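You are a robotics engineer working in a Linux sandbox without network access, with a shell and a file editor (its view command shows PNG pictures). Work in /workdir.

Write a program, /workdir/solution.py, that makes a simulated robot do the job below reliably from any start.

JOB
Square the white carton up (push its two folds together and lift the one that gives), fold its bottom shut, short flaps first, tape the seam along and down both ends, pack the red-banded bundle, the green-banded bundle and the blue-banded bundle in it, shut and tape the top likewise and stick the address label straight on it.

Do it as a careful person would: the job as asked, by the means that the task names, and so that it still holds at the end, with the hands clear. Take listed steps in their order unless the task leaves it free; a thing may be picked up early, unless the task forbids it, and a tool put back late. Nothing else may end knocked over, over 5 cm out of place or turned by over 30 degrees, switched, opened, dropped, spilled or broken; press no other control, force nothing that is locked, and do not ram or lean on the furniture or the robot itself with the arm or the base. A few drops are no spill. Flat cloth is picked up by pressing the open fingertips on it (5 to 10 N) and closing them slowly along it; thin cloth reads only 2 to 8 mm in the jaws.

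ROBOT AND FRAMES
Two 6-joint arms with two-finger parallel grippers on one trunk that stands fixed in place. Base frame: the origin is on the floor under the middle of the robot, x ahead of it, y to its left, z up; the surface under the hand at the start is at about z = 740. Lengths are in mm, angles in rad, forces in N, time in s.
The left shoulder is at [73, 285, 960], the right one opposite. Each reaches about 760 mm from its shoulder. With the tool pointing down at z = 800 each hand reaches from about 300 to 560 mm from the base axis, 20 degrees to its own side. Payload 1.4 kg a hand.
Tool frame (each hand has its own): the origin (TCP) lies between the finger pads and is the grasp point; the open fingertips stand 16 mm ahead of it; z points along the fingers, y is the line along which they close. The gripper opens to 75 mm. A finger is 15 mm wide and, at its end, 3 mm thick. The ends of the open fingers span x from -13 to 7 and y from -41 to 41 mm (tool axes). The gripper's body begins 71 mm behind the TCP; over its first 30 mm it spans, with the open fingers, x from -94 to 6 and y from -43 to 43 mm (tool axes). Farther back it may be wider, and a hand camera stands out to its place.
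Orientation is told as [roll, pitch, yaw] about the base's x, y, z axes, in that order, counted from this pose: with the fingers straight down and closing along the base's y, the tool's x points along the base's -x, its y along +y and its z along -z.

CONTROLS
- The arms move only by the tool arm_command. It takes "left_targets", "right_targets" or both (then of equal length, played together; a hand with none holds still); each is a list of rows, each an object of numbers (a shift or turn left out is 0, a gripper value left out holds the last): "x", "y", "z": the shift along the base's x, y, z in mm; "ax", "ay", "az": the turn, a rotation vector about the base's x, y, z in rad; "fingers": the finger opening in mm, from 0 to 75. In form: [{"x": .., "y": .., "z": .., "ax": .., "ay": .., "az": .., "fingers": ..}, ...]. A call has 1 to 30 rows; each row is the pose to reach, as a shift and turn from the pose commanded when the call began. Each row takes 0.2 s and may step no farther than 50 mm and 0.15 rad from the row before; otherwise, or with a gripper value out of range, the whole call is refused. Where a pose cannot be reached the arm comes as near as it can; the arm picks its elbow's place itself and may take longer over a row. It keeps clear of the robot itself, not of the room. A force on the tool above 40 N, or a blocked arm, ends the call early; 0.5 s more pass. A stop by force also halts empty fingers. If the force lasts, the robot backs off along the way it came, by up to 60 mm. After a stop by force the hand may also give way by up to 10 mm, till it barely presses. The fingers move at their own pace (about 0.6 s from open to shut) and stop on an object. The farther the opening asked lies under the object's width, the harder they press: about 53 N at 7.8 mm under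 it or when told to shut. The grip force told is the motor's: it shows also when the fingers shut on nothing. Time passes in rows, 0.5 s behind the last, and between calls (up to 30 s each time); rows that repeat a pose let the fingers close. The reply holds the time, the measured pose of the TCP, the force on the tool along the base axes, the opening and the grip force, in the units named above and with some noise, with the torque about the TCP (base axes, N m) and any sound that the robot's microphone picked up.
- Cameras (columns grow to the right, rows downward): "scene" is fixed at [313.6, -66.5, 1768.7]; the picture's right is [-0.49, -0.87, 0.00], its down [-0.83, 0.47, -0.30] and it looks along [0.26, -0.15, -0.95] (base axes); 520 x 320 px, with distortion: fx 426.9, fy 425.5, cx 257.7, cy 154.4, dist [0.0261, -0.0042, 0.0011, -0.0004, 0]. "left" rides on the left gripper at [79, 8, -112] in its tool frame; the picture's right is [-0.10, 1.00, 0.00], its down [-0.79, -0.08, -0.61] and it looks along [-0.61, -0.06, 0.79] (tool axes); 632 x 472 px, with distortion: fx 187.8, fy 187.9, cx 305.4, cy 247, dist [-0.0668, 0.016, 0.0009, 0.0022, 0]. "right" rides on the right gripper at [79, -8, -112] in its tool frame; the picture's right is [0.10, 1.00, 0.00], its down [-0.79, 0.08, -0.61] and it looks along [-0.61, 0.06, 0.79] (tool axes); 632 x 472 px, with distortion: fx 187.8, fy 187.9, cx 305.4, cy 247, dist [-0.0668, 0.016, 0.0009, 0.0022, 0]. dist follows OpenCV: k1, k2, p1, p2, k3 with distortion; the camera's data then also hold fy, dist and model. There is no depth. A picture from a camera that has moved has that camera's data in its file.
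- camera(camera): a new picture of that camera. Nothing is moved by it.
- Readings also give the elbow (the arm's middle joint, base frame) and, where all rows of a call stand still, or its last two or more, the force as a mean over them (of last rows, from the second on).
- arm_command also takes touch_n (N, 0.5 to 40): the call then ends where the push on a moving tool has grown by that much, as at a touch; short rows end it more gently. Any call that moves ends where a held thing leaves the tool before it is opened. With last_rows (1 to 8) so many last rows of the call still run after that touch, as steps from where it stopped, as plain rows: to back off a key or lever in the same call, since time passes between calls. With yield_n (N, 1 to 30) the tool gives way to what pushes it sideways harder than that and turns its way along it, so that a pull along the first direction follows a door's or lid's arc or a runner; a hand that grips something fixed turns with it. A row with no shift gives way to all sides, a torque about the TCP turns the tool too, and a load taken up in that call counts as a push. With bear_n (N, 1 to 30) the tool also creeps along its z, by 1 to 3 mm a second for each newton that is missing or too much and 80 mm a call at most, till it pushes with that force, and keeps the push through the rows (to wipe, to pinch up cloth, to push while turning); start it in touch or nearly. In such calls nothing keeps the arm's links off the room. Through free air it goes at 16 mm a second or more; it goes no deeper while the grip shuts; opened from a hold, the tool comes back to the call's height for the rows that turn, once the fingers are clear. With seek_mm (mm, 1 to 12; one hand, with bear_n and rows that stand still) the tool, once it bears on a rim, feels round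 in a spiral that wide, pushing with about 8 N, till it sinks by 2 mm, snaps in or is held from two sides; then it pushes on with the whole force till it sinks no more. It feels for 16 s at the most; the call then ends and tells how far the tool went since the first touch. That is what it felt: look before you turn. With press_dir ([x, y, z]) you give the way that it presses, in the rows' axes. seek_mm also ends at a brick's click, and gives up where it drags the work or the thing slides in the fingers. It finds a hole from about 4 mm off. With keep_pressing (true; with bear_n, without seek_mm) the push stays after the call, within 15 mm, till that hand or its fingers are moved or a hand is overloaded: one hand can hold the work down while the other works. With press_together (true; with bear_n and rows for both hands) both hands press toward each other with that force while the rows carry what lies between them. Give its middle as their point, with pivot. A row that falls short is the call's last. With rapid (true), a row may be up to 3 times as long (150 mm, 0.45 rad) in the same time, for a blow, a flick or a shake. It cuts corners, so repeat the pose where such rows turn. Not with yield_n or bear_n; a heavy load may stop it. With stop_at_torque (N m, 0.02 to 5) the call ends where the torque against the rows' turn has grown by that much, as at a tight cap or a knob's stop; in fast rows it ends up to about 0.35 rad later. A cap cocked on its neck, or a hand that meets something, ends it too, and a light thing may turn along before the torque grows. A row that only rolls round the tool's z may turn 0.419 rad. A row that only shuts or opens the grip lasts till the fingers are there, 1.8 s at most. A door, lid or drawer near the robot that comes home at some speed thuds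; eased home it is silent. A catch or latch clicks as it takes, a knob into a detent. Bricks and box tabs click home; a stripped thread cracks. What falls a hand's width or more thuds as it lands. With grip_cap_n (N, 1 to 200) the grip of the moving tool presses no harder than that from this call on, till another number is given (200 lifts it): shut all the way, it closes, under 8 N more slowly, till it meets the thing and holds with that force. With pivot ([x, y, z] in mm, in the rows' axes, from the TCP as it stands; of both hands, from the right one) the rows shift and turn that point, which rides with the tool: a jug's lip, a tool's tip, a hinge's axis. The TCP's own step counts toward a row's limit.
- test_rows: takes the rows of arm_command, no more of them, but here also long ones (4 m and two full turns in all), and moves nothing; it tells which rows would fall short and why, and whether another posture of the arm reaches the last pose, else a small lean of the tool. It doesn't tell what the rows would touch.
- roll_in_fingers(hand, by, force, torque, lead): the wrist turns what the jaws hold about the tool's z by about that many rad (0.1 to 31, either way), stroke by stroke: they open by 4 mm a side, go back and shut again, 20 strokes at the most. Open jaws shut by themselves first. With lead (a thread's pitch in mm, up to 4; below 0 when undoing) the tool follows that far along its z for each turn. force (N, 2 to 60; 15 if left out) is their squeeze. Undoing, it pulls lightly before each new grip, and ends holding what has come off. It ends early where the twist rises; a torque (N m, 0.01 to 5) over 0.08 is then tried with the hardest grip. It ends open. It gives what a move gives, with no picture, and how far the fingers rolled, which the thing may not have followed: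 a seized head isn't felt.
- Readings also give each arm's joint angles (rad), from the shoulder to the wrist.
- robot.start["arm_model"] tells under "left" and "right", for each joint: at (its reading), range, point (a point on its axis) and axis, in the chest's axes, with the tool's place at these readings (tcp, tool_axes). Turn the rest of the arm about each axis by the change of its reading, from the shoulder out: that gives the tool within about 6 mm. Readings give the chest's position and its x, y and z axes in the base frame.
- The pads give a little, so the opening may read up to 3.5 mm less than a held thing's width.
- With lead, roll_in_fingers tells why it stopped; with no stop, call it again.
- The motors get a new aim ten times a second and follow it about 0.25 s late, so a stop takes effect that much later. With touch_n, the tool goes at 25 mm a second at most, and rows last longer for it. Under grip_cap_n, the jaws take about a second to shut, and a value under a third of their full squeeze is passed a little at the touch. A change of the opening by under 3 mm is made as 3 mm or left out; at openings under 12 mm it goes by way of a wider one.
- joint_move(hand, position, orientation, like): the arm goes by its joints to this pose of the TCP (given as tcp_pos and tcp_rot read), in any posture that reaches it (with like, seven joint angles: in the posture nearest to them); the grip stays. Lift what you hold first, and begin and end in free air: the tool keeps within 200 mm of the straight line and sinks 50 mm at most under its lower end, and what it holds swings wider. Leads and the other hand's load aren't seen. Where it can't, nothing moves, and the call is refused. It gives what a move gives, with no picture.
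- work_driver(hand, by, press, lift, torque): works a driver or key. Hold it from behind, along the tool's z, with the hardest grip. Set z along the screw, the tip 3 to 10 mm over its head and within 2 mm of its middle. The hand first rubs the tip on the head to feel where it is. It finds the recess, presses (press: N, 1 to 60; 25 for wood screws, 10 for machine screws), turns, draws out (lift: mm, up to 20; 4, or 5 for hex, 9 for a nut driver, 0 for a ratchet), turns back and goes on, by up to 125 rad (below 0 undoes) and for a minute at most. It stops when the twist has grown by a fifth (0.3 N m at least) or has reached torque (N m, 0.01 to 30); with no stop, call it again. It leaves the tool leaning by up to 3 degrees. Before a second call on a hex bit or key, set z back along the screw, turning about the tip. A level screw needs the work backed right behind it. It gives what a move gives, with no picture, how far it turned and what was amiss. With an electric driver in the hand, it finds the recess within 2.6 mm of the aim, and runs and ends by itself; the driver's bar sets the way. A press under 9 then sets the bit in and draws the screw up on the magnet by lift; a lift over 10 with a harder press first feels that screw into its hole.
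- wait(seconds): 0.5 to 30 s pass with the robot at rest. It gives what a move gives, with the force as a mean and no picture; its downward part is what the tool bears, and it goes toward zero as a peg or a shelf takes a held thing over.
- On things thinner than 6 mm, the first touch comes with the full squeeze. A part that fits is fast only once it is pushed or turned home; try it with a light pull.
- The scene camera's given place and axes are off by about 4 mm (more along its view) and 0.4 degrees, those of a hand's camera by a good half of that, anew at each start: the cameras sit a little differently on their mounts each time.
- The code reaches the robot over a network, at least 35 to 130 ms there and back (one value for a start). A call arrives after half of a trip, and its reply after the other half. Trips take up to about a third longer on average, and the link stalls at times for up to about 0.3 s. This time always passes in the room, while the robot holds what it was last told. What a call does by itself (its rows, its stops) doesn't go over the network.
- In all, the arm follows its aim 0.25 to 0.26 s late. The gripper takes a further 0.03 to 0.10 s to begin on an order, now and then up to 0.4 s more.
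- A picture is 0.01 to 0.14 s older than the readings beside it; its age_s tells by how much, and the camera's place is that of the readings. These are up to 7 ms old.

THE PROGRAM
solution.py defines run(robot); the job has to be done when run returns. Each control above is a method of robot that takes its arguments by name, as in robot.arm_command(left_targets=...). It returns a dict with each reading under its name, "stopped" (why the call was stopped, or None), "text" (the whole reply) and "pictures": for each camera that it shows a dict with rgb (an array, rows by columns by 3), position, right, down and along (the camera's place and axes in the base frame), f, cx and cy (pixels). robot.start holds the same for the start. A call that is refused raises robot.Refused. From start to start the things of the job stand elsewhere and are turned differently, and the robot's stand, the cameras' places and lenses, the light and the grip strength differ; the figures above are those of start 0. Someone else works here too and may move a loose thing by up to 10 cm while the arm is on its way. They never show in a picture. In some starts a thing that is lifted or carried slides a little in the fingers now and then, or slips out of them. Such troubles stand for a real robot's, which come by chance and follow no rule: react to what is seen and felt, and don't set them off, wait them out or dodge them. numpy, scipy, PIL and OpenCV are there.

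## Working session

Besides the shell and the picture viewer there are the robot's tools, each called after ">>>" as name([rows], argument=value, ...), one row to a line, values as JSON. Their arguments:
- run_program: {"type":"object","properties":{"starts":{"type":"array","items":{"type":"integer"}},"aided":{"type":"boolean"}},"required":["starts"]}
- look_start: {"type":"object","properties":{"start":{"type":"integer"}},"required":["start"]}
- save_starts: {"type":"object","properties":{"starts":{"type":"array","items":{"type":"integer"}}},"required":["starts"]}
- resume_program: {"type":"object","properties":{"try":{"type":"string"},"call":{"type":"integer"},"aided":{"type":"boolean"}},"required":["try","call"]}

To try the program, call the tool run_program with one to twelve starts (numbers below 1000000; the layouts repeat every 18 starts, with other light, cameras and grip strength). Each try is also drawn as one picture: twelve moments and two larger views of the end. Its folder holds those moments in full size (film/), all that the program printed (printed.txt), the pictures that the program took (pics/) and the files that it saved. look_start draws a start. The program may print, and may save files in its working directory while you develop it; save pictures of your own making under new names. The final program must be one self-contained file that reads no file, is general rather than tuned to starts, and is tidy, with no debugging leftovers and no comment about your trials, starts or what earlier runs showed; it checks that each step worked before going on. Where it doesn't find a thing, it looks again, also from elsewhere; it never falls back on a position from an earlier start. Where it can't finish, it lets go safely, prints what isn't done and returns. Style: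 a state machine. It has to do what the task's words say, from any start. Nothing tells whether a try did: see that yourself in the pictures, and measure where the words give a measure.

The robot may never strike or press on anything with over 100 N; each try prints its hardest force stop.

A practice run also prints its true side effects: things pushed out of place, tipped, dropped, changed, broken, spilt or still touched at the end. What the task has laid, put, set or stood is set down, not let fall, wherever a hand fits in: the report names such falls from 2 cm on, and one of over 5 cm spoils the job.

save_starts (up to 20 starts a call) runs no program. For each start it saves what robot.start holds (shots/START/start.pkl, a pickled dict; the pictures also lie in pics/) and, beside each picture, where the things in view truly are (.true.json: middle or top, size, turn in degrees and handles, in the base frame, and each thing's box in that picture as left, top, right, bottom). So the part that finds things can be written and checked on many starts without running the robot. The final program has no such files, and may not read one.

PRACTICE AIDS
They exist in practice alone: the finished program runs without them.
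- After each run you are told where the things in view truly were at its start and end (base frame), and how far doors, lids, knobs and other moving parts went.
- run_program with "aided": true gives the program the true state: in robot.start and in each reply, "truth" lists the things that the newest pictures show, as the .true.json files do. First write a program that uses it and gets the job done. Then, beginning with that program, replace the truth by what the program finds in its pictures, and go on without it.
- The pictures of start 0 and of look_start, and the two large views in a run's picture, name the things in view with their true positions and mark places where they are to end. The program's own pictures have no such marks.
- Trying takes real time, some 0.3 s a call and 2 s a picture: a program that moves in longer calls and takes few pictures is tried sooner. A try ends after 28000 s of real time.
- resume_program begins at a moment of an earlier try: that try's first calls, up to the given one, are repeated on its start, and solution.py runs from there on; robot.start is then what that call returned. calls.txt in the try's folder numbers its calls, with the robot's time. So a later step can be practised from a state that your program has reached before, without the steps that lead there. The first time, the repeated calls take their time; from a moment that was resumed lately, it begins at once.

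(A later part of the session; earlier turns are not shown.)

```bash
cd /workdir && cat src/c_see.py src/d_carton.py src/dbg.py; cat mk.sh go.sh p.sh
```

```text
# ---------------------------------------------------------------- seeing

def whiteness(rgb):
    return rgb.min(-1) / 80


def hues(rgb):
    """How much redder, and how much bluer, than green each pixel is."""
    logs = np.log(rgb + 10)
    return logs[..., 0] - logs[..., 1], logs[..., 2] - logs[..., 1]


def unlettered(values):
    """Fills in the thin white lettering on a coloured ground."""
    return cv2.morphologyEx(values, cv2.MORPH_CLOSE, np.ones((5, 5)))


def redness(rgb):
    red, blue = hues(rgb)
    return unlettered(np.maximum(red + 0.35 * np.minimum(blue, 0), 0.15))


def greenness(rgb):
    red, blue = hues(rgb)
    return unlettered(1.5 * np.maximum(-red - np.maximum(blue, 0), -0.1))


def blueness(rgb):
    return unlettered(np.maximum(-warmth(rgb), -0.2))


def warmth(rgb):
    red, blue = hues(rgb)
    return red - blue


def middle(values):
    """The median of those values that are known; NaN if there are too few."""
    values = np.ravel(values)
    return np.median(values[np.isfinite(values)]) if np.isfinite(values).sum() > 2 else np.nan


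def mount_of(arm, picture):
    """The camera's pose in the tool frame."""
    return arm.read.inverse() @ Pose(picture['position'], axes(picture['along'], x=np.array(picture['right'])))


class Shot:
    """A picture from a hand's camera, freed of its distortion, with the robot itself blanked out."""

    def __init__(self, body, arm, picture):
        self.arm, self.bent, self.mount, self.layers = arm, arm.bent(), mount_of(arm, picture), {}
        lens = np.array([[picture['f'], 0, picture['cx']], [0, picture['fy'], picture['cy']], [0, 0, 1]])
        self.lens = lens + [[0, 0, 24], [0, 0, 16], [0, 0, 0]]
        height, width = picture['rgb'].shape[:2]
        self.size = (width + 48, height + 32)
        u, v = cv2.initUndistortRectifyMap(lens, np.array(picture['dist'], float), None, self.lens, self.size,
                                           cv2.CV_32FC1)
        self.rgb = cv2.remap(picture['rgb'], u, v, cv2.INTER_CUBIC, borderMode=cv2.BORDER_REPLICATE)
        self.blank = (u < 2) | (u > width - 3) | (v < 2) | (v > height - 3) | self.robot_in_view(body)
        self.blank[[0, -1]] = self.blank[:, [0, -1]] = True

    def robot_in_view(self, body):
        camera = self.camera()
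        rows, columns = (np.arange(1.5, n, 4) for n in self.size[::-1])
        rays = unit(grid(rows, columns, [1])[:, [1, 0, 2]] @ np.linalg.inv(self.lens).T)
        covered = np.zeros(len(rays), bool)
        for arm in body.arms:
            centres, radii = arm.balls(arm.q, arm.opening)
            centres, radii = camera.local(centres), radii + (4 if arm is self.arm else 10)
            apart = norm(centres)
            far = apart > radii + 26
            covered |= (rays @ centres[far].T > np.sqrt(apart[far] ** 2 - radii[far] ** 2)).any(-1)
        return cv2.resize(covered.reshape(len(rows), -1).astype(np.uint8), self.size) > 0

    def camera(self, errors=None):
        errors = self.arm.errors if errors is None else errors
        return (self.arm.true_pose(self.bent, errors) @ self.mount).nudged(errors[9:])

    def pixels(self, local):
        """Pixels of points in the camera's frame; those behind it come out far outside the picture."""
        depth = np.maximum(local[..., 2:], 1e-3)
        return local[..., :2] / depth * np.diag(self.lens)[:2] + self.lens[:2, 2]

    def layer(self, colour, blur):
        """A measure of colour at each pixel; NaN where the picture is blank."""
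        if (colour, blur) not in self.layers:
            values = colour(cv2.GaussianBlur(self.rgb.astype(np.float32), (0, 0), 0.6))
            self.layers[colour, blur] = np.where(self.blank, np.nan, cv2.GaussianBlur(values, (0, 0), blur or 0.1))
        return self.layers[colour, blur]

    def pick(self, colour, pixels, blur=1):
        u, v = (np.clip(pixels[..., k] + 0.5, 0, self.size[k] - 1).astype(np.int32) for k in (0, 1))
        return self.layer(colour, blur)[v, u]

    def colour_at(self, colour, points, blocks=()):
        """The colour at which points show; NaN where they are hidden."""
        camera = self.camera()
        values = self.pick(colour, self.pixels(camera.local(points)))
        for thing in (SHELF, *blocks):
            values[thing.hides(camera.p, points)] = np.nan
        return values

    def trace(self, outline, camera):
        """Where the points of an outline show, and the outward normals of their edges in the picture."""
        at, ahead, beside = (self.pixels(camera.local(outline.points + d)) for d in (0, outline.along, outline.out))
        normal = unit((ahead - at)[:, ::-1] * [1, -1] + 1e-9)
        return at, normal * np.sign(((beside - at) * normal).sum(-1))[:, None]

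    def edges(self, outline, camera, radius, blocks=()):
        """Seeks the steepest fall of colour across an outline, within a radius in pixels.

        Gives the numbers of the points for which one is found, its pixels and normals, and how many were in view.
        """
        at, normal = self.trace(outline, camera)
        shown = outline.faces(camera.p) & np.isfinite(self.pick(outline.colour, at, 0))
        for thing in (SHELF, *blocks):
            shown &= ~thing.hides(camera.p, outline.points)
        index, steps = np.flatnonzero(shown), span(radius + 0.75, 0.25)
        line = at[index, None] + steps[:, None] * normal[index, None]
        values = map_coordinates(self.layer(outline.colour, 0), [line[..., 1], line[..., 0]], order=1, cval=np.nan)
        fall, steps = np.nan_to_num(values[:, :-6] - values[:, 6:]), steps[3:-3]
        peak, top = fall.argmax(1), fall.max(1)
        weight = np.clip(fall - 0.7 * top[:, None], 0, None) * (np.abs(steps - steps[peak][:, None]) < 2)
        found = at[index] + ((weight * steps).sum(1) / (weight.sum(1) + 1e-9))[:, None] * normal[index]
        good = (top > 0.14) & (peak > 0) & (peak < len(steps) - 1)
        return index[good], found[good], normal[index[good]], len(index)


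class Outline:
    """Points on the edges at which a colour falls off.

    Each comes with the way along its edge, the way out of its face, that face's normal, and the normal of
    a like face across the edge (or zero), which has to be turned away for the edge to show.
    """

    def __init__(self, colour, rows):
        self.colour, self.rows = colour, np.reshape(rows, (-1, 5, 3))
        self.points, self.along, self.out, self.face, self.across = self.rows.transpose(1, 0, 2)

    def __add__(self, other):
        return Outline(self.colour, np.vstack([self.rows, other.rows]))

    def __getitem__(self, index):
        return Outline(self.colour, self.rows[index])

    def at(self, pose):
        rows = self.rows @ pose.R.T
        rows[:, 0] += pose.p
        return Outline(self.colour, rows)

    def beside(self, normal):
        """The same edges with a like face of this normal across them."""
        rows = self.rows.copy()
        rows[:, 4] = normal
        return Outline(self.colour, rows)

    def faces(self, eye):
        """Which points are turned so that they show from an eye (or an array of eyes)."""
        return ((eye @ self.face.T > (self.points * self.face).sum(-1))
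                & (eye @ self.across.T <= (self.points * self.across).sum(-1)))


def edge(a, b, out, face=Z, across=(0, 0, 0), spacing=5.0):
    """The rows of an outline for one straight edge."""
    a, b = np.array(a, float), np.array(b, float)
    count = max(1, round(norm(b - a) / spacing) - 1)
    return [(a + (b - a) * (k + 1) / (count + 1), unit(b - a), out, face, across) for k in range(count)]


def rectangle(low, high, z, spacing=5.0):
    """The rows of an outline for a level rectangle."""
    (x0, y0), (x1, y1) = low, high
    return [row for a, b, out in (((x0, y0), (x1, y0), -Y), ((x1, y0), (x1, y1), X), ((x1, y1), (x0, y1), Y),
                                  ((x0, y1), (x0, y0), -X)) for row in edge((*a, z), (*b, z), out, spacing=spacing)]


def support(shots, outline, poses, gap):
    """How much the colour falls across an outline, from a gap inside to a gap outside, at each of the poses."""
    total = np.zeros(len(poses.p))
    pairs = np.vstack([outline.points - gap * outline.out, outline.points + gap * outline.out])
    for shot in shots:
        seen = shot.camera().inverse() @ poses
        blur = int(np.clip(0.6 * gap * shot.lens[0, 0] / np.median(norm(seen.at(pairs.mean(0)))), 1, 5))
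        for part in np.array_split(np.arange(len(total)), len(total) * len(pairs) // 200000 + 1):
            inner, outer = np.split(shot.pick(outline.colour, shot.pixels(seen[part].at(pairs)), blur), 2, -1)
            shown = outline.faces(seen[part].inverse().p)
            total[part] += np.nansum(np.clip(inner - outer, -0.4, 0.7) * shown, -1)
    return total


def search(shots, outline, pose, reach, swing, step, pull=0.0):
    """The pose with the most support for an outline, within a reach (x, y) and a swing (degrees) of a first one.

    Pull is the support that the square of the distance from the first one costs.
    """
    per_mm = 1.3 / DEG / norm(outline.points[:, :2]).max()
    changes = grid(*(span(r, step) for r in np.broadcast_to(reach, 2)), span(swing, step * per_mm))
    thinned = outline[np.unique(np.linspace(0, len(outline.points) - 1, max(40, 2000000 // len(changes))).astype(int))]
    scores = support(shots, thinned, slid(pose, changes), 0.8 * step) - pull * norm(changes[:, :2]) ** 2
    while step > 2.5:
        step /= 2
        near = grid(*[(-step, 0, step)] * 3) * [1, 1, per_mm * (swing > 0)]
        changes = np.unique(np.round((changes[np.argsort(-scores)[:16], None] + near).reshape(-1, 3), 3), axis=0)
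        scores = support(shots, outline, slid(pose, changes), max(step, 2.5)) - pull * norm(changes[:, :2]) ** 2
    return slid(pose, changes[scores.argmax()])


def fit(shots, model, spread, blocks=(), radii=(5, 3, 2)):
    """Fits the unknowns of a model, which gives an outline for them, to the edges in pictures.

    Gives the unknowns, their doubt, and the part of the outline in view that lies on an edge.
    """
    x, cameras = np.zeros(len(spread)), [shot.camera() for shot in shots]
    for radius in radii:
        outline = model(x)
        marks = [shot.edges(outline, camera, radius, blocks) for shot, camera in zip(shots, cameras)]

        def misfit(unknowns):
            points = model(unknowns).points
            return np.concatenate([((shot.pixels(camera.local(points[index])) - found) * normal).sum(-1)
                                   for shot, camera, (index, found, normal, _) in zip(shots, cameras, marks)])

        x, doubt = solve(misfit, x, spread, max(0.6, radius / 5), 4)
    return x, doubt, (np.abs(misfit(x)) < 1.3).sum() / max(sum(mark[3] for mark in marks), 20)


def locate(shots, outline, pose, reach, swing, step, blocks=(), rise=0.01):
    """Seeks a rigid thing that lies level. Gives its pose and how much of it was found, 0 if too little.

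    Rise is the doubt about its height, as the arm that carries the camera sees it.
    """
    pose = search(shots, outline, pose, reach, swing, step)
    x, doubt, part = fit(shots, lambda x: outline.at(slid(pose, x[:3]) + x[3] * Z), (8, 8, 6, rise), blocks)
    return slid(pose, x[:3]) + x[3] * Z, part * (doubt[:3].max() < 2 + rise / 3)


def locate_held(shot, outline, hold, doubt):
    """The tool's pose in the frame of a thing that may have slid, and tipped by some degrees, in the fingers."""
    tool, own = shot.arm.true_pose(shot.bent), outline.at(hold.inverse())
    changes, found = grid(span(24, 3), [0], span(15, 3), span(4 * doubt, 4)), []
    slips = Pose(changes[:, :3], about(Y, changes[:, 3] * DEG))
    scores = support([shot], own, tool @ slips, 2.5) * (1 - norm(changes) / 150)
    for slip in [slips[k] for k in np.argsort(-scores)[:3]] + [Pose()]:
        x, _, part = fit([shot], lambda x: own.at(tool @ slip.nudged(x)), (4, 0.7, 2 * doubt, 0.2, doubt, 0.4),
                         radii=(8, 5, 3, 2))
        found.append((part - norm(slip.nudged(x).p) / 200, hold @ slip.nudged(x).inverse()))
    part, seen = max(found, key=lambda one: one[0])
    return seen if part > 0.4 else hold


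def sighting(shot, outline):
    """Lays an outline on a picture whose camera may be some degrees off; gives the edges found, or None."""
    camera = shot.camera()
    change = grid([0], [0], [0], span(7.2, 1.2), span(7.2, 1.2), span(5, 2.5))
    turned = Pose(camera.p, camera.R @ turn(change[:, 3:] * DEG))
    change = change[support([shot], outline[::2], camera @ turned.inverse(), 5).argmax()]
    for radius in (8, 5, 3, 2):
        index, found, normal, shown = shot.edges(outline, camera.nudged(change), radius)
        if len(index) < max(40, 0.45 * shown):
            return None

        def misfit(x):
            return ((shot.pixels(camera.nudged(x).local(outline.points[index])) - found) * normal).sum(-1)

        change = solve(misfit, change, [15] * 3 + [4] * 3, max(0.4, radius / 6), 4)[0]
    return (shot, index, found, normal) if np.median(np.abs(misfit(change))) < 0.5 else None


def calibrate(sightings, outline, pose):
    """Finds the errors of the arms, and the pose of a thing on the table, from its outline in many pictures."""
    arms = list({shot.arm: None for shot, *_ in sightings})

    def misfit(x):
        points, parts = slid(pose, x[:3]).at(outline.points), []
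        for shot, index, found, normal in sightings:
            camera = shot.camera(x[3:].reshape(-1, 15)[arms.index(shot.arm)])
            parts.append(((shot.pixels(camera.local(points[index[::2]])) - found[::2]) * normal[::2]).sum(-1))
        return np.concatenate(parts)

    spread = np.array([40, 40, 8] + ([1.5] * 6 + [12, 4, 2] + [2.5] * 3 + [0.2] * 3) * len(arms)) / 1.5
    x = solve(misfit, np.zeros(len(spread)), spread, 0.4, 9)[0]
    for arm, errors in zip(arms, x[3:].reshape(-1, 15)):
        arm.errors = errors
    return slid(pose, x[:3]), np.median(np.abs(misfit(x)))


# ---------------------------------------------------------------- the carton

HALF = np.array([110.0, 75.0, 50.5])    # inner half sizes; x along the seam, z toward the top flaps
BOARD, FLAP = 3.0, 77.0
SIDES = {'left': -X, 'right': X, 'front': -Y, 'back': Y}
SHORT, LONG = ('left', 'right'), ('front', 'back')
TOP, BOTTOM = 1, -1
ON_FLAPS, ON_BOTTOM = TABLE + HALF[2] + FLAP, TABLE + HALF[2] + BOARD    # the height of its middle as it stands


def half_width(side):
    return HALF[1] if side in SHORT else HALF[0]


def cut_edges(width):
    """The three cut edges of both faces of a flap, and the far side of the brown strip on its free edge."""
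    rows = []
    for z, face in ((BOARD, Z), (0, -Z)):
        rows += edge((-width, FLAP, z), (width, FLAP, z), Y, face, spacing=7)
        rows += edge((-width, FLAP, z), (width, FLAP, z), -face, Y, face, spacing=10)
        for s in (1, -1):
            rows += edge((s * width, 0, z), (s * width, FLAP, z), s * X, face, spacing=7)
    return Outline(whiteness, rows)
< truncated lines 313-323 >
...ton:
    """The opened carton: its pose, how far it is out of square, and how far each flap is folded in."""

    def __init__(self, pose, skew=0.0, angles=None):
        self.pose, self.skew = pose, skew
        self.angles = {(side, end): 0.0 for side in SIDES for end in (TOP, BOTTOM)} | (angles or {})

    @property
    def taped(self):
        return self.angles['front', BOTTOM] > 1

    @property
    def lid(self):
        """The frame in the middle of the opening at its top, under the long flaps when they are shut."""
        return self.pose @ Pose(HALF[2] * Z)

    def at(self, pose):
        return Carton(pose, self.skew, self.angles)

    def folded(self, angles):
        return Carton(self.pose, self.skew, self.angles | angles)

    def righted(self):
        """The standing carton with its sides and ends renamed, so that its top is up and its left is to the left."""
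        carton = self
        for axis, wrong in ((X, self.pose.R[2, 2] < 0), (Z, self.pose.R[1, 0] > 0)):
            if wrong:
                R = about(axis, math.pi)
                names = {side: max(SIDES, key=lambda other: SIDES[other] @ R @ SIDES[side]) for side in SIDES}
                angles = {(names[side], end * round(R[2, 2])): angle for (side, end), angle in carton.angles.items()}
                carton = Carton(carton.pose @ Pose(R=R), carton.skew * R[2, 2], angles)
        return carton

    def wall(self, side, end=TOP):
        """The frame in the middle of a wall's inner face: y toward one end, z outward."""
        n, leaning = SIDES[side], about(Z, self.skew) @ SIDES[side]
        middle, out = (n * HALF[0], leaning) if side in SHORT else (leaning * HALF[1], n)
        return self.pose @ Pose(middle, axes(out, y=end * Z))

    def flap(self, side, end, angle=None):
        """The frame in the middle of a flap's crease: y toward its free edge, z out of its outer face."""
        angle = self.angles[side, end] if angle is None else angle
        return self.wall(side, end) @ Pose([0, 46.5 if side in SHORT else 50.5, 0], about(X, -angle))

    def blocks(self):
        parts = {}
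        for side in SIDES:
            width = half_width(side)
            parts[f'carton {side} wall'] = block(self.wall(side), (-width, -50.5, 0), (width, 50.5, BOARD))
            for end in (TOP, BOTTOM):
                parts[f'carton {side} flap {end}'] = block(self.flap(side, end), (3 - width, 0, 0),
                                                           (width - 3, FLAP, BOARD))
        return parts

    def balls(self):
        spots = [part.pose.at(grid(span(part.half[0] - 4, 40), span(part.half[1] - 4, 40), [0]))
                 for part in self.blocks().values()]
        return np.insert(np.vstack(spots), 3, 5, 1)

    def outline(self, without=()):
        """The edges at which the white board may stand out from what lies behind it."""
        walls, parts = {side: self.wall(side) for side in SIDES}, []
        for side, wall in walls.items():
            for s in (1, -1):
                neighbour = max(walls.values(), key=lambda other: s * other.R[:, 2] @ wall.R[:, 0])
                parts.append(CORNERS[side, s].at(wall).beside(neighbour.R[:, 2]))
            for end in (end for end in (TOP, BOTTOM) if (side, end) not in without):
                flap, cut = self.flap(side, end), CUT_EDGES[side]
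                shut = sum(self.angles[other, end] > 85 * DEG for other in LONG)
                if shut and (side in SHORT or end == BOTTOM):
                    cut = cut[:0]
                elif shut == 2:
                    cut = cut[cut.points[:, 1] < FLAP - 1]
                parts += [cut.at(flap), CREASES[side, -1].at(flap).beside(wall.R[:, 2]),
                          CREASES[side, 1].at(self.flap(side, end, 0)).beside(flap.R[:, 2])]
        return Outline(whiteness, np.vstack([part.rows for part in parts]))


def flap_angle(shot, carton, side, angles):
    """The one of some angles at which the edges of a top flap show best; the nearer to its last, the better."""
    walls, edges = [part for name, part in carton.blocks().items() if f'{side} flap {TOP}' not in name], CUT_EDGES[side]
    flaps = carton.flap(side, TOP, angles)
    inner, outer = (shot.colour_at(whiteness, flaps.at(edges.points + gap * edges.out), walls) for gap in (-2.5, 2.5))
    shown = edges.faces(flaps.inverse().at(shot.camera().p))
    scores = np.nansum(np.clip(inner - outer, -0.4, 0.7) * shown, -1)
    return angles[(scores - 3 * np.abs(angles - carton.angles[side, TOP])).argmax()]


def fit_carton(shots, carton, loose, rise=0.01, blocks=()):
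    def model(x):
        angles = {(side, TOP): carton.angles[side, TOP] + change * DEG for side, change in zip(SIDES, x[5:])}
        return Carton(slid(carton.pose, x[:3]) + x[3] * Z, carton.skew + x[4] * DEG, carton.angles | angles)

    spread = [8, 8, 3, rise, 0.01 if carton.taped else 1.5]
    spread += [4 if side in loose else 0.7 if carton.angles[side, TOP] < 85 * DEG else 0.01 for side in SIDES]
    x, doubt, part = fit(shots, lambda x: model(x).outline(), spread, (*carton.blocks().values(), *blocks), (5, 3, 2, 2))
    return model(x), part * (doubt[:3].max() < 1.5 + rise / 3)


def locate_carton(shot, carton, reach, loose, rise=0.01, blocks=()):
    """Seeks the carton near where it was; loose gives the range of angles of those top flaps that have moved.

    Gives the carton and how much of it was found, 0 if too little.
    """
    found = []
    for skew in carton.skew + span(0 if max(carton.angles.values()) > 0.5 or reach < 35 else 12, 4) * DEG:
        firm = Carton(Pose(), skew, carton.angles).outline([(side, TOP) for side in loose])
        points, eye = carton.pose.at(firm.points), shot.camera().p
        firm = firm[~np.any([part.hides(eye, points) for part in (*carton.blocks().values(), *blocks)], 0)]
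        pose = search([shot], firm, carton.pose, reach, reach / 4, min(reach / 3, 10), 12 / reach ** 2)
        guess = Carton(pose, skew, carton.angles)
        found.append(fit_carton([shot], guess, loose, rise, blocks))
        for side, ends in loose.items():
            guess = guess.folded({(side, TOP): flap_angle(shot, guess, side, np.arange(*ends, 1.5) * DEG)})
            if abs(guess.angles[side, TOP] - carton.angles[side, TOP]) > 3 * DEG:
                found.append(fit_carton([shot], guess, loose, rise, blocks))
    return max(found, key=lambda one: one[1])


import pickle, time, os, base64, zlib
np.set_printoptions(precision=2, suppress=True, linewidth=200)
TRUTH, BASE, STATE, DRY = {}, 0, None, 'DRY' in os.environ
def keep(name, what):
    with open(name, 'ab') as f: pickle.dump(what, f)
_note = Body.note
def note(self, reply):
    self.reply = reply; self.calls = getattr(self, 'calls', BASE - 1) + 1
    keep('log.pkl', {k: v for k, v in reply.items() if k not in ('pictures', 'arm_model')})
    for t in reply.get('truth') or []: TRUTH[t['name']] = t
    if reply.get('stopped'): print("STOP", self.calls, reply['stopped'][:150])
    for k in reply:
        if 'out of reach' in k: print("SHORT", self.calls, k[:5], reply[k])
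    for l in reply.get('text', '').split('\n'):
        if 'leant' in l: print("LEAN", self.calls, l[4:9], l.split(',')[-1], l[10:18])
    if reply.get('sound') or 'sound' in reply.get('text', ''): print("SOUND", self.calls, [l for l in reply['text'].split('\n') if 'sound' in l])
    return _note(self, reply)
Body.note = note
def plain(o, top=False):
    if isinstance(o, Arm) and not top: return ('@arm', o.name)
    if isinstance(o, (Body, np.random.Generator, Shot)) and not top: return ('@body',)
    if callable(o): return ('@f', o.__name__)
    if type(o).__name__ in globals() and hasattr(o, '__dict__') and isinstance(globals()[type(o).__name__], type):
        return ('@', type(o).__name__, {k: plain(v) for k, v in o.__dict__.items() if k not in ('robot', 'reply', 'random', 'calls')})
    if isinstance(o, dict): return ('@d', [(plain(k), plain(v)) for k, v in o.items()])
    if isinstance(o, list): return [plain(v) for v in o]
    if isinstance(o, tuple): return ('@t', [plain(v) for v in o])
    return o
def unplain(o, b):
    if isinstance(o, list): return [unplain(v, b) for v in o]
    if not isinstance(o, tuple): return o
    if o[0] == '@arm': return getattr(b, o[1])
    if o[0] == '@body': return None
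    if o[0] == '@f': return globals()[o[1]]
    if o[0] == '@t': return tuple(unplain(v, b) for v in o[1])
    if o[0] == '@d': return {unplain(k, b): unplain(v, b) for k, v in o[1]}
    c = globals()[o[1]]; x = c.__new__(c); x.__dict__.update({k: unplain(v, b) for k, v in o[2].items()}); return x
def frozen(b): return dict(arms=[plain(a, True) for a in b.arms], job=plain(b, True), truth=dict(TRUTH))
def thaw(b, s):
    for a, d in zip(b.arms, s['arms']): a.__dict__.update(unplain(d, b).__dict__)
    b.__dict__.update(unplain(s['job'], b).__dict__); TRUTH.update({**s['truth'], **TRUTH})
def dump(b, tag=None): keep('state.pkl', (b.calls, tag, pickle.dumps(frozen(b))))
def restore(b):
    thaw(b, pickle.loads(zlib.decompress(base64.b64decode(STATE))))
    if DRY: b.robot.P = {a.name: (a.sent.p, a.sent.R) for a in b.arms}
_shot = Job.shot
def shot_(self, arm):
    s = _shot(self, arm); s.call = self.calls; s.truth = {t['name']: t for t in self.reply.get('truth') or []}
    pic = {k: v for k, v in self.reply['pictures'][arm.name].items() if k != 'rgb'}
    keep('shots.pkl', (self.calls, arm.name, pic, frozen(self), s.truth)); return s
Job.shot = shot_
def true_flat(T=None):
    T = T or TRUTH; lw, bw = T['white carton left wall'], T['white carton back wall']
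    x = unit((np.array(bw['pivot']) - lw['pivot']) * [1, 1, 0]); c = np.array(bw['pivot']) - 185.3 * x
    return flat_pose(c[0], c[1], math.atan2(x[1], x[0]))
def true_pose_of(name, T=None):
    t = (T or TRUTH)[name]; return flat_pose(*t['centre'][:2], t['yaw'] * DEG)
def off(A, B, turn_=360):
    return '(%.0f %.0f %.1f)' % (*(A.p - B.p)[:2], ((yaw_of(A) - yaw_of(B)) / DEG + turn_ / 2) % turn_ - turn_ / 2)
def why(b, arm, pose, **kw):
    q, room = arm.reach(pose); out = {'room': round(float(room), 2)}
    names = list(b.things) + ['arm']
    for n in names:
        c = float(b.clearance(arm, q, ignore=tuple(m for m in names if m != n), touching=True, **kw))
        base = float(b.clearance(arm, q, ignore=tuple(names), touching=True, **kw))
        if c < base - 1e-6 and c < 20: out[n] = round(c)
    out['base'] = round(base); print('why', arm.name, out, np.round(q, 2))
def true_box(T):
    """The carton as the truth has it, upright, or None"""
    K = Carton(Pose()); A, B = [], []
    th = [t['now'] if 'back' not in n else 180 - t['now'] for U in (T, TRUTH) for n, t in U.items() if 'wall' in n and 'now' in t]
    if not th: return None
    K.skew = (90 - th[0]) * DEG
    for side in SIDES:
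        ts = {'front': 'back', 'back': 'front'}.get(side, side); t = T.get(f'white carton {ts} wall')
        if t: A.append(K.wall(side).at([0, 0, 1.5])); B.append(t['centre'])
        for end, e in ((1, 'top'), (-1, 'bottom')):
            n = f'white carton {ts} {e} flap'; t = T.get(n) or TRUTH.get(n)
            if t: K.angles[side, end] = t['now'] * DEG
            if n in T: A.append(K.flap(side, end).at([0, 38.5, 1.5])); B.append(t['centre'])
    if len(A) < 3: return None
    A, B = np.array(A), np.array(B); R = Rotation.align_vectors(B - B.mean(0), A - A.mean(0))[0].as_matrix()
    K.pose = Pose(B.mean(0) - R @ A.mean(0), R); fit_ = np.abs(K.pose.at(A) - B).max()
    if abs(R[2, 2]) > 0.7: K = K.righted()
    K.fit = fit_; K.n = len(A); return K
def box_text(K):
    if K is None: return 'no box'
    P = K.pose; fl = ' '.join(f"{s[0].upper()}{a / DEG:.0f}" for (s, e), a in K.angles.items() if e > 0) + ''.join(f" {s[0]}{a / DEG:.0f}" for (s, e), a in K.angles.items() if e < 0 and 3 < abs(a / DEG) < 86)
    return f"{np.round(P.p)} yaw {yaw_of(P) / DEG:.0f} {'' if P.R[2, 2] > 0.9995 else np.round(P.R[2], 2)} th {90 - K.skew / DEG:.0f} {fl}" + (f" fit {K.fit:.0f}" if getattr(K, 'fit', 0) > 4 else '')
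def kdiff(K, T):
    if T is None: return '?'
    d = K.pose.p - T.pose.p
    return f"({d[0]:.0f} {d[1]:.0f} {d[2]:.0f} y{wrap(yaw_of(K.pose) - yaw_of(T.pose)) / DEG:.1f} s{(K.skew - T.skew) / DEG:.0f} " + ' '.join(f'{(K.angles[s, 1] - T.angles[s, 1]) / DEG:.0f}' for s in SIDES) + ')'
def now(b): return {t['name']: t for t in b.reply.get('truth') or []}
def show_box(b, tag=''): print(f"[{b.calls}] {tag} {box_text(true_box(now(b)))}")
def brief(b, arm, F=None, point=TIP):
    F = F or Pose(); p = arm.true_pose()
    print(f"   {arm.name[0]} {np.round(F.local(p.at(point)))} off{np.round((p.at(point) - arm.aim.pose.at(point)) @ F.R)} F{np.round(-arm.force @ F.R)}")
UNTIL = ()
def enter(job, state):
    dump(job, state.__name__); print(f'[{job.calls}] ->', state.__name__, f"t={job.reply.get('t', 0):.0f} real={time.time() - T0:.0f}")
    try: return None if state.__name__ in UNTIL else state(job)
    except Failed:
        import traceback; print('  at:', ' < '.join(f'{t.name}:{(t.line or "")[:50]}' for t in traceback.extract_tb(__import__('sys').exc_info()[2])[1:3])); raise
T0 = time.time()
def resumed(robot):
    job = Job(robot)
    if STATE: restore(job)
    for a in job.arms: a.__dict__.setdefault('held', 0.0)
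    job.__dict__.setdefault('packed', [])
    return job
def traced(name, text):
    f = globals()[name]
    def g(*a, **k):
        r = f(*a, **k); print('  ', name, text(r, *a, **k)); return r
    g.__name__ = name; globals()[name] = g
def bundle_off(c, P): return 'None' if not P else off(P, true_pose_of(c + '-banded bundle'), 180) if c + '-banded bundle' in TRUTH else '?'
if DRY:
    def locate_bundle(shots, colour, pose, reach, **k): return pose
    def locate(shots, outline, pose, *a, **k): return pose, 1.0
    def locate_carton(shot, carton, *a, **k): return carton, 1.0
    def locate_held(shot, outline, hold, doubt): return hold
    def fit_carton(shot, carton, *a, **k): return carton, 1.0
def trace(self, *tag):
    K = true_box(now(self)); R = (K or Carton(Pose())).pose.R
    print(f"   [{self.calls}]", *tag, '|', box_text(K), '|', *[a.name[0] + ','.join(f'{v:.0f}' for v in lag(a) @ R) for a in self.arms])
Job.trace = trace
def run(robot):
    job = resumed(robot)
    try: main(job)
    finally: dump(job, 'end'); print('end', job.calls); print(' ' * 2500)
if DRY:
    _tp = Arm.true_pose
    Arm.true_pose = lambda self, bent=None, errors=None: self.aim.pose if bent is None and self.aim else _tp(self, bent, errors)
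PATIENCE = 1
#!/bin/bash
python3 /workdir/mk.py "$@"
#!/bin/bash
# go.sh eN.py RUN CALL : build and dry-run
cd /workdir; ./mk.sh $1 $2 $3 && timeout 550 python3 dry.py $2 $3 2>&1 | cut -c1-180 | grep -v '^ *$' | tail -${4:-12}
#!/bin/bash
# p.sh RUN [lines] [width]: the tails of what the tries of a run printed
for d in $(ls -d /workdir/runs/$1* | sort -V); do echo "== $(basename $d)"; grep -v '^ *$' $d/printed.txt | sed "s,  *, ,g" | cut -c1-${3:-230} | tail -${2:-6}; done
```

```bash
cd /workdir && cat src/j_stand.py src/k_shut.py
```

```text
# ---------------------------------------------------------------- standing the carton up

def carton_corners(carton):
    return np.vstack([carton.flap(side, end).at(grid((-half_width(side), half_width(side)), (0, FLAP), [0]))
                      for side, end in carton.angles])


def sight_carton(job, shot, reach, loose=(), rise=0.01, guesses=({},)):
    """The carton as it shows in a picture, or None. Guesses hold angles of its flaps, the likeliest first."""
    others = [thing for name, thing in job.things.items() if not name.startswith(('carton', 'wall'))]
    fits = [locate_carton(shot, job.carton.folded(angles), reach, dict(loose), rise, others) for angles in guesses]
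    found, part = max(fits, key=lambda one: one[1] + 0.08 * (one is fits[0]))
    if part < 0.38:
        return None
    job.note_carton(found.at(found.pose + (job.carton.pose.p - found.pose.p) * Z))
    return found


def find_carton(job, loose=(), guesses=({},)):
    """Looks for the carton from one place above it after another, till two pictures agree."""
    seen, reach = {}, 45
    for number in range(6):
        corners = carton_corners(job.carton)
        corners = corners[corners[:, 2] > corners[:, 2].max() - 85]
        shot = job.look_from(job.right, corners, (210, 340), 0.65, number > 0)
        found = sight_carton(job, shot, reach, loose, guesses=guesses)
        for earlier, other in seen.items() if found else ():
            if norm(carton_corners(found) - carton_corners(other)).max() < 14:
                both = (fit_carton([earlier, shot], one, loose) for one in (found, other))
                job.note_carton(max(both, key=lambda one: one[1])[0])
                return job.carton
        seen, reach = (seen | {shot: found}, 45) if found else (seen, 130)
    raise Failed('the carton is not to be seen')


def glance(job, arm):
    """The carton as an arm sees it from where it stands, so that the arm's errors there drop out."""
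    return sight_carton(job, job.shot(arm), 30, rise=4) or job.carton


def hover(job, arm, pose, fingers, eye=None):
    """Brings a hand to a pose that is given by a function of the carton, and gives the carton as seen then."""
    job.travel(arm, pose(job.carton), fingers)
    carton = glance(job, eye or arm)
    job.move(arm, pose(carton))
    job.settle(arm, 1.5)
    return carton


def hand_room(carton, poses, opening, ignore=()):
    """How far the hand keeps from the carton at each of the tool poses."""
    balls = hand_balls(opening)
    centres = poses.at(balls[:, :3])
    return np.min([(part.distance(centres) - balls[:, 3]).min(-1) for name, part in carton.blocks().items()
                   if not name.startswith(ignore)], 0)


def pinches(carton, end):
    """Tool poses, in the carton's frame, that take one of the flaps at one of its ends by the free edge."""
    turns = np.concatenate([about(Z, span(72, 8) * DEG) @ axes(-Y, y=s * Z) for s in (1, -1)])
    return join(*(carton.at(Pose()).flap(side, end) @ placed([x, FLAP - 10, BOARD / 2], turns, [-3, 0, 4])
                  for side in SIDES for x in span(half_width(side) - 21, 18)))


def plan_carry(job, carton, end, goals, worth):
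    """The score, the arm, the pinch at one end and the goal that serve best to carry the carton."""
    grips, options = pinches(carton, end), []
    room = np.minimum(hand_room(carton.at(Pose()), grips, 24) / 10, 1 - 0.2 * (np.abs(grips.p[:, 0]) > 95))
    grips, room = grips[room > 0.25], room[room > 0.25]
    for arm in job.arms:
        ease = dict(opening=24, touching=True, ignore=('arm', 'carton'))
        first = np.min([room] + [job.rate(arm, carton.pose @ grips @ Pose(-back * Z), **ease) for back in (0, 40)], 0)
        among = np.argsort(-first)[:120]
        ends = goals[:, None] @ grips[among]
        last = np.minimum(np.minimum(arm.reach(ends)[1], arm.reach(ends + 40 * Z)[1]) / 0.25, 1)
        score = np.minimum(last, first[among])
        score = np.where(score > 0.25, score + 0.2 * (last + first[among]) + worth[:, None], -9)
        i, j = np.unravel_index(np.argsort(-score, axis=None)[:80], score.shape)
        score = np.where(job.rate(arm, ends[i, j], **ease) > 0.4, score[i, j], -9)
        options.append((score.max(), arm, grips[among[j[score.argmax()]]], goals[i[score.argmax()]]))
    return max(options, key=lambda option: option[0])


def carry_carton(job, arm, grip, goal):
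    """Takes the carton by a flap and stands it at a goal."""
    back = Pose(-40 * Z)
    job.rest(job.other(arm))
    pose = hover(job, arm, lambda seen: seen.pose @ grip @ back, 30).pose @ grip
    job.move(arm, pose, speed=50)
    job.settle(arm, 2.5, 1)
    job.trace('at the flap')
    if not 1 < job.grip(arm, 0) < 5:
        job.move(arm, pose @ back, 30)
        raise Failed("the carton's flap was not gripped")
    carton = job.carton
    job.forget('carton')
    arm.hold(grip, carton.at(Pose()).balls(), 0.9)
    job.shift(arm, 30 * Z, speed=60)
    job.trace('lifted')
    job.travel(arm, goal @ grip + 30 * Z, pace=0.7)
    job.settle(arm, 3, 1)
    job.trace('carried')
    job.move(arm, goal @ grip, speed=40)
    job.move(arm, goal @ grip, push=-1.5 * Z, speed=40)
    job.trace('down')
    job.grip(arm, 30)
    job.note_carton(carton.at(goal).righted())
    job.move(arm, goal @ grip @ back, speed=60)
    job.trace('let go')


def plan_swivel(job, goal):
    """The score of turning the lying carton clockwise to a goal, and the poses of both tools.

    One hand pushes on the edge of its near upper flap, the other on the far one.
    """
    own, tools = job.carton.at(Pose()), {}
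    path = stack([job.carton.pose.toward(goal, part) for part in np.linspace(0, 1, 5)])
    scores = [job.table_room(path[1:].at(own.balls()[:, :3]), ('carton',), 140).min() / 25]
    slants = grid(span(20, 10), span(40, 10), (0, 180))
    turns = about(X, slants[:, 0] * DEG) @ about(Y, slants[:, 1] * DEG) @ about(Z, slants[:, 2] * DEG) @ READ_UPRIGHT
    for arm, end in ((job.left, BOTTOM), (job.right, TOP)):
        flap = own.flap('front', end)
        pushes = flap @ placed([-70 * arm.side * flap.R[0, 0], FLAP + 9, 0], turns, -6 * Z)
        away = Pose(flap.R @ [0, 15, 0]) @ pushes
        poses = join(path[:1, None] @ away + 45 * Z, path[:1, None] @ away, path[:, None] @ pushes,
                     path[-1:, None] @ away, path[-1:, None] @ away + 45 * Z)
        score = job.rate(arm, poses, opening=0, ignore=('arm', 'carton')).min(0) - np.abs(slants) @ [0.008, 0.004, 0]
        tools[arm] = poses[:, score.argmax()]
        scores.append(score.max())
    return min(scores), tools


def swivel(job, goal, tools):
    for arm in job.arms:
        job.travel(arm, tools[arm][0], 0)
    job.follow({arm: [Step(pose) for pose in tools[arm][1:]] for arm in job.arms}, 60)
    job.note_carton(job.carton.at(goal))
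    job.trace('swivelled')


def stand_up(job):
    """Stands the carton on its top flaps; first it is turned, if no hand gets at a bottom flap."""
    job.rest(job.left)
    carton = find_carton(job)
    if abs(carton.skew) > 25 * DEG:
        raise Failed('the carton has not stayed open')
    changes = grid(span(60, 30), span(60, 30), np.arange(-48, 100, 12))
    goals = slid(work_place(job, ON_FLAPS), changes)
    room = job.table_room(goals.at(grid((-113, 0, 113), (-78, 0, 78), [-120])), ('carton',), 35)
    worth = np.tile(np.minimum(room / 15, 1) - np.abs(changes) @ [0.001, 0.001, 0.002] - 1, 2)
    goals = join(*(goals @ Pose(R=about(axis, math.pi)) for axis in (X, Y)))
    score, *plan = plan_carry(job, carton, BOTTOM, goals, worth)
    options = []
    for angle, drift in grid((25, 35, 45, 55), (-1, 0, 1)) if score < 0.8 else ():
        goal = slid(carton.pose, (0, 0, -angle)) + about(Z, -angle / 2 * DEG) @ carton.pose.R[:, 2] * angle * drift
        ease, tools = plan_swivel(job, goal)
        if ease > 0.2:
            later = plan_carry(job, carton.at(slid(goal, (-12, 0, 6))), BOTTOM, goals, worth)[0]
            options.append((min(later, 0.4 + ease) - angle / 200, goal, tools))
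    best = max(options, key=lambda option: option[0], default=(-9,))
    job.trace('stand', round(score, 2), round(best[0], 2))
    if max(score, best[0]) < -1:
        raise Failed('the carton cannot be stood up')
    if best[0] > score + 0.2:
        swivel(job, *best[1:])
        return stand_up
    carry_carton(job, *plan)
    return line_up


def line_up(job):
    """Sets the standing carton where both hands can work at its top."""
    job.rest(job.left)
    carton = find_carton(job)
    work = work_place(job, carton.pose.p[2])
    if work_scores(job, stack([carton.pose]))[0] > min(0.5, 0.7 * work_scores(job, stack([work]))[0]):
        return pack if carton.taped and len(job.packed) < len(BANDS) else fold_short
    score, *plan = plan_carry(job, carton, TOP, stack([work, slid(work, (0, 0, 180))]), np.zeros(2))
    if score < 0:
        raise Failed('the carton cannot be set in place')
    carry_carton(job, *plan)
    return line_up


# ---------------------------------------------------------------- folding the flaps shut

HEEL_TIP, HEEL_WAY = np.array([-12.0, 0, 15]), unit([81.0, 0, 80])      # the ridge behind the shut fingers
SPRUNG = 47 * DEG                                                       # where a flap rests that has been shut
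SHUT = {(side, TOP): math.pi / 2 for side in SIDES}
LID_GUESSES = [SHUT | {(side, TOP): SPRUNG for side in sides} for sides in ((), ('front',), ('back',), SIDES)]
PADDLE = np.array([-40, 65.0, -58])                                     # on the broad back of an open finger
SHORT_STROKE = [(12, 17, 35, 7.5), (25, 15, 35, 8), (40, 12, 35, 7.5), (55, 8, 35, 7), (70, 2, 30, 6.5),
                (85, -6, 25, 6.5), (96, -14, 20, 7), (104, -21, 18, 7),
                (104, -21, 18, 7)]                                      # the flap's angle, the heel's slope and overlap, the force
LONG_STROKE = [(12, 12, 9.5), (25, 10, 10.5), (37, 8, 11), (50, 6, 11.5), (60, 4, 10.5), (72, 2, 9.5), (83, 0, 9),
               (90, 0, 10)]                                             # the flap's angle, the paddle's roll, the force


def heel_step(spot, way, slope, back, push, yaw=0, roll=0):
    """The heel on a spot, some way back from the fingertips, which point along a way and rise by a slope."""
    ahead = about(Z, yaw * DEG) @ way * math.cos(slope * DEG) + Z * math.sin(slope * DEG)
    R = axes(ahead, x=Z) @ about(Z, roll * DEG) @ axes(HEEL_WAY, x=X).T
    point = HEEL_TIP - back * HEEL_WAY - Y * np.sign(R[2, 1]) * (3 + 0.22 * back) * min(1, abs(roll) / 15)
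    return Step(placed(spot, R, point), push, 0, point)


def short_stroke(carton, side, yaw=0, roll=0, shift=0):
    """The heel bears on the free edge of a short flap, and slides it in and down from where it stands."""
    way, now = -carton.wall(side).R[:, 2], carton.angles[side, TOP] / DEG
    stages = [stage for stage in SHORT_STROKE if stage[0] > now + 8]
    stages = [(now, stages[0][1], 35, force) for force in (3, 6.5)] + stages
    return [heel_step(carton.flap(side, TOP, angle * DEG).at([shift, FLAP, BOARD]) - 8 * Z * (angle < 90), way, slope,
                      back, force * (0.15 * way * (angle < 80) - Z), yaw, roll) for angle, slope, back, force in stages]


def long_step(carton, side, angle, roll, force):
    """The left paddle bears on the left end of a long flap's free edge."""
    along, inward = carton.pose.R[:, 0], -carton.wall(side).R[:, 2]
    R = axes(along - 0.14 * Z, y=-Z) @ about(Z, -SIDES[side][1] * roll * DEG)
    spot = carton.flap(side, TOP, angle * DEG).at([0, FLAP, BOARD]) - 90 * along
    return Step(placed(spot, R, PADDLE), force * (0.12 * inward - Z), 75, PADDLE)


def long_stroke(carton, side):
    """The paddle slides a long flap in and down from where it stands."""
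    now = carton.angles[side, TOP] / DEG
    stages = [stage for stage in LONG_STROKE if stage[0] > min(now, 70) + 6]
    return [long_step(carton, side, *stage) for stage in [(now, stages[0][1], force) for force in (3, 7)] + stages]


def bridge_step(carton, height, force, back=0, aside=0):
    """The right heel across the free edges of both short flaps."""
    return heel_step(carton.lid.at([back - 3, 25 + aside, height]), -carton.pose.R[:, 0], 0, 59, -force * Z, 0, -8)


def latch_step(carton, height, force):
    """The right fingertips on the folded front flap."""
    return heel_step(carton.lid.at([65, -32, height]), -carton.pose.R[:, 0], -14, 0, -force * Z, 0, -8)


def bear(job, arm, steps, settled=3):
    """Goes through steps that press down, harder where the tool lags behind and less hard where it runs ahead."""
    extra = 0.0
    for number, step in enumerate(steps):
        for _ in range(3):
            job.follow({arm: [Step(step.pose, step.push - extra * Z, step.fingers, step.point)]}, 60)
            if number > 2 and number % 2: job.trace(number, round(extra, 1))
            behind = lag(arm)[2] * (number >= settled)
            extra = np.clip(extra + 0.12 * behind, -1, 3.5)
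            if behind < 9:
                break


def fold_short(job):
    """Breaks the creases of the short flaps, so that they stay half folded."""
    carton = job.carton
    side = next((side for side in SHORT if carton.angles[side, TOP] < 49 * DEG), None)
    if not side:
        return fold_long
    arm, options = job.left if side == 'left' else job.right, grid(span(30, 10), span(45, 15), span(25, 25))
    poses = stack([stack([step.pose for step in short_stroke(carton, side, *one)[1::2]]) for one in options])
    score = np.minimum(job.rate(arm, poses, opening=0, ignore=('arm', 'carton')),
                       hand_room(carton, poses, 0, ('carton ' + side,)) / 15).min(1)
    chosen = options[(score - np.abs(options) @ [1 / 200, 1 / 300, 1 / 300]).argmax()]
    job.rest(job.other(arm))
    carton = hover(job, arm, lambda seen: short_stroke(seen, side, *chosen)[0].pose + 28 * Z, 0)
    steps = short_stroke(carton, side, *chosen)
    bear(job, arm, steps)
    job.follow({arm: [Step(steps[-4].pose), Step(steps[-5].pose + 55 * Z)]}, 80)
    job.note_carton(job.carton.folded({(side, TOP): 55 * DEG}))
    job.rest(job.left)
    find_carton(job, {side: (-6, 80)})
    return fold_short if side == 'left' else line_up


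def fold_down(job, side, upto=90):
    """Brings the left hand over a long flap and folds it. Gives the steps beyond an angle, which are left out."""
    eye = job.right if side == 'front' else job.left
    steps = long_stroke(hover(job, job.left, lambda seen: long_stroke(seen, side)[0].pose + 25 * Z, 75, eye), side)
    later = sum(stage[0] > upto for stage in LONG_STROKE)
    bear(job, job.left, steps[:len(steps) - later])
    return steps[len(steps) - later:]


def fold_long(job):
    """Holds the short flaps down and folds the long ones over them; the left hand stays to keep all shut."""
    left, right = job.arms
    if max(job.carton.angles[side, TOP] for side in LONG) < 20 * DEG:
        carton = hover(job, right, lambda seen: bridge_step(seen, 85, 0).pose, 0)
        bear(job, right, [bridge_step(carton, *mark) for mark in ((45, 1), (30, 4, -7), (15, 7, -13), (0, 11, -15))])
        if lag(right)[2] > 10:
            raise Failed('the short flaps do not go down')
        job.note_carton(job.carton.folded({(side, TOP): 95 * DEG for side in SHORT}))
        steps = fold_down(job, 'front', 50)
        job.follow({right: [bridge_step(carton, *mark) for mark in ((8, 0, -10), (45, 0, 25, 8), (100, 0, 80, 10))]}, 80)
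        bear(job, left, steps, 0)
    else:
        fold_down(job, 'front')
    job.note_carton(job.carton.folded({(side, TOP): math.pi / 2 for side in (*SHORT, 'front')}))
    carton = hover(job, right, lambda seen: latch_step(seen, 30, 0).pose, 0)
    bear(job, right, [latch_step(carton, 4, force) for force in (3, 11)])
    job.follow({left: [Step(left.true_pose()), Step(left.true_pose() + 100 * Z)]}, 100)
    fold_down(job, 'back')
    job.move(left, left.aim.pose, push=-12 * Z, point=PADDLE)
    job.follow({right: [latch_step(carton, height, 0) for height in (4, 50)]}, 80)
    job.note_carton(job.carton.folded(SHUT))
    carton = find_carton(job, guesses=LID_GUESSES)
    job.trace('shut')
    if abs(lag(left)[2]) > 12 or min(carton.angles[side, TOP] for side in LONG) < 80 * DEG:
        raise Failed('the long flaps are not held shut')
    return swing
```

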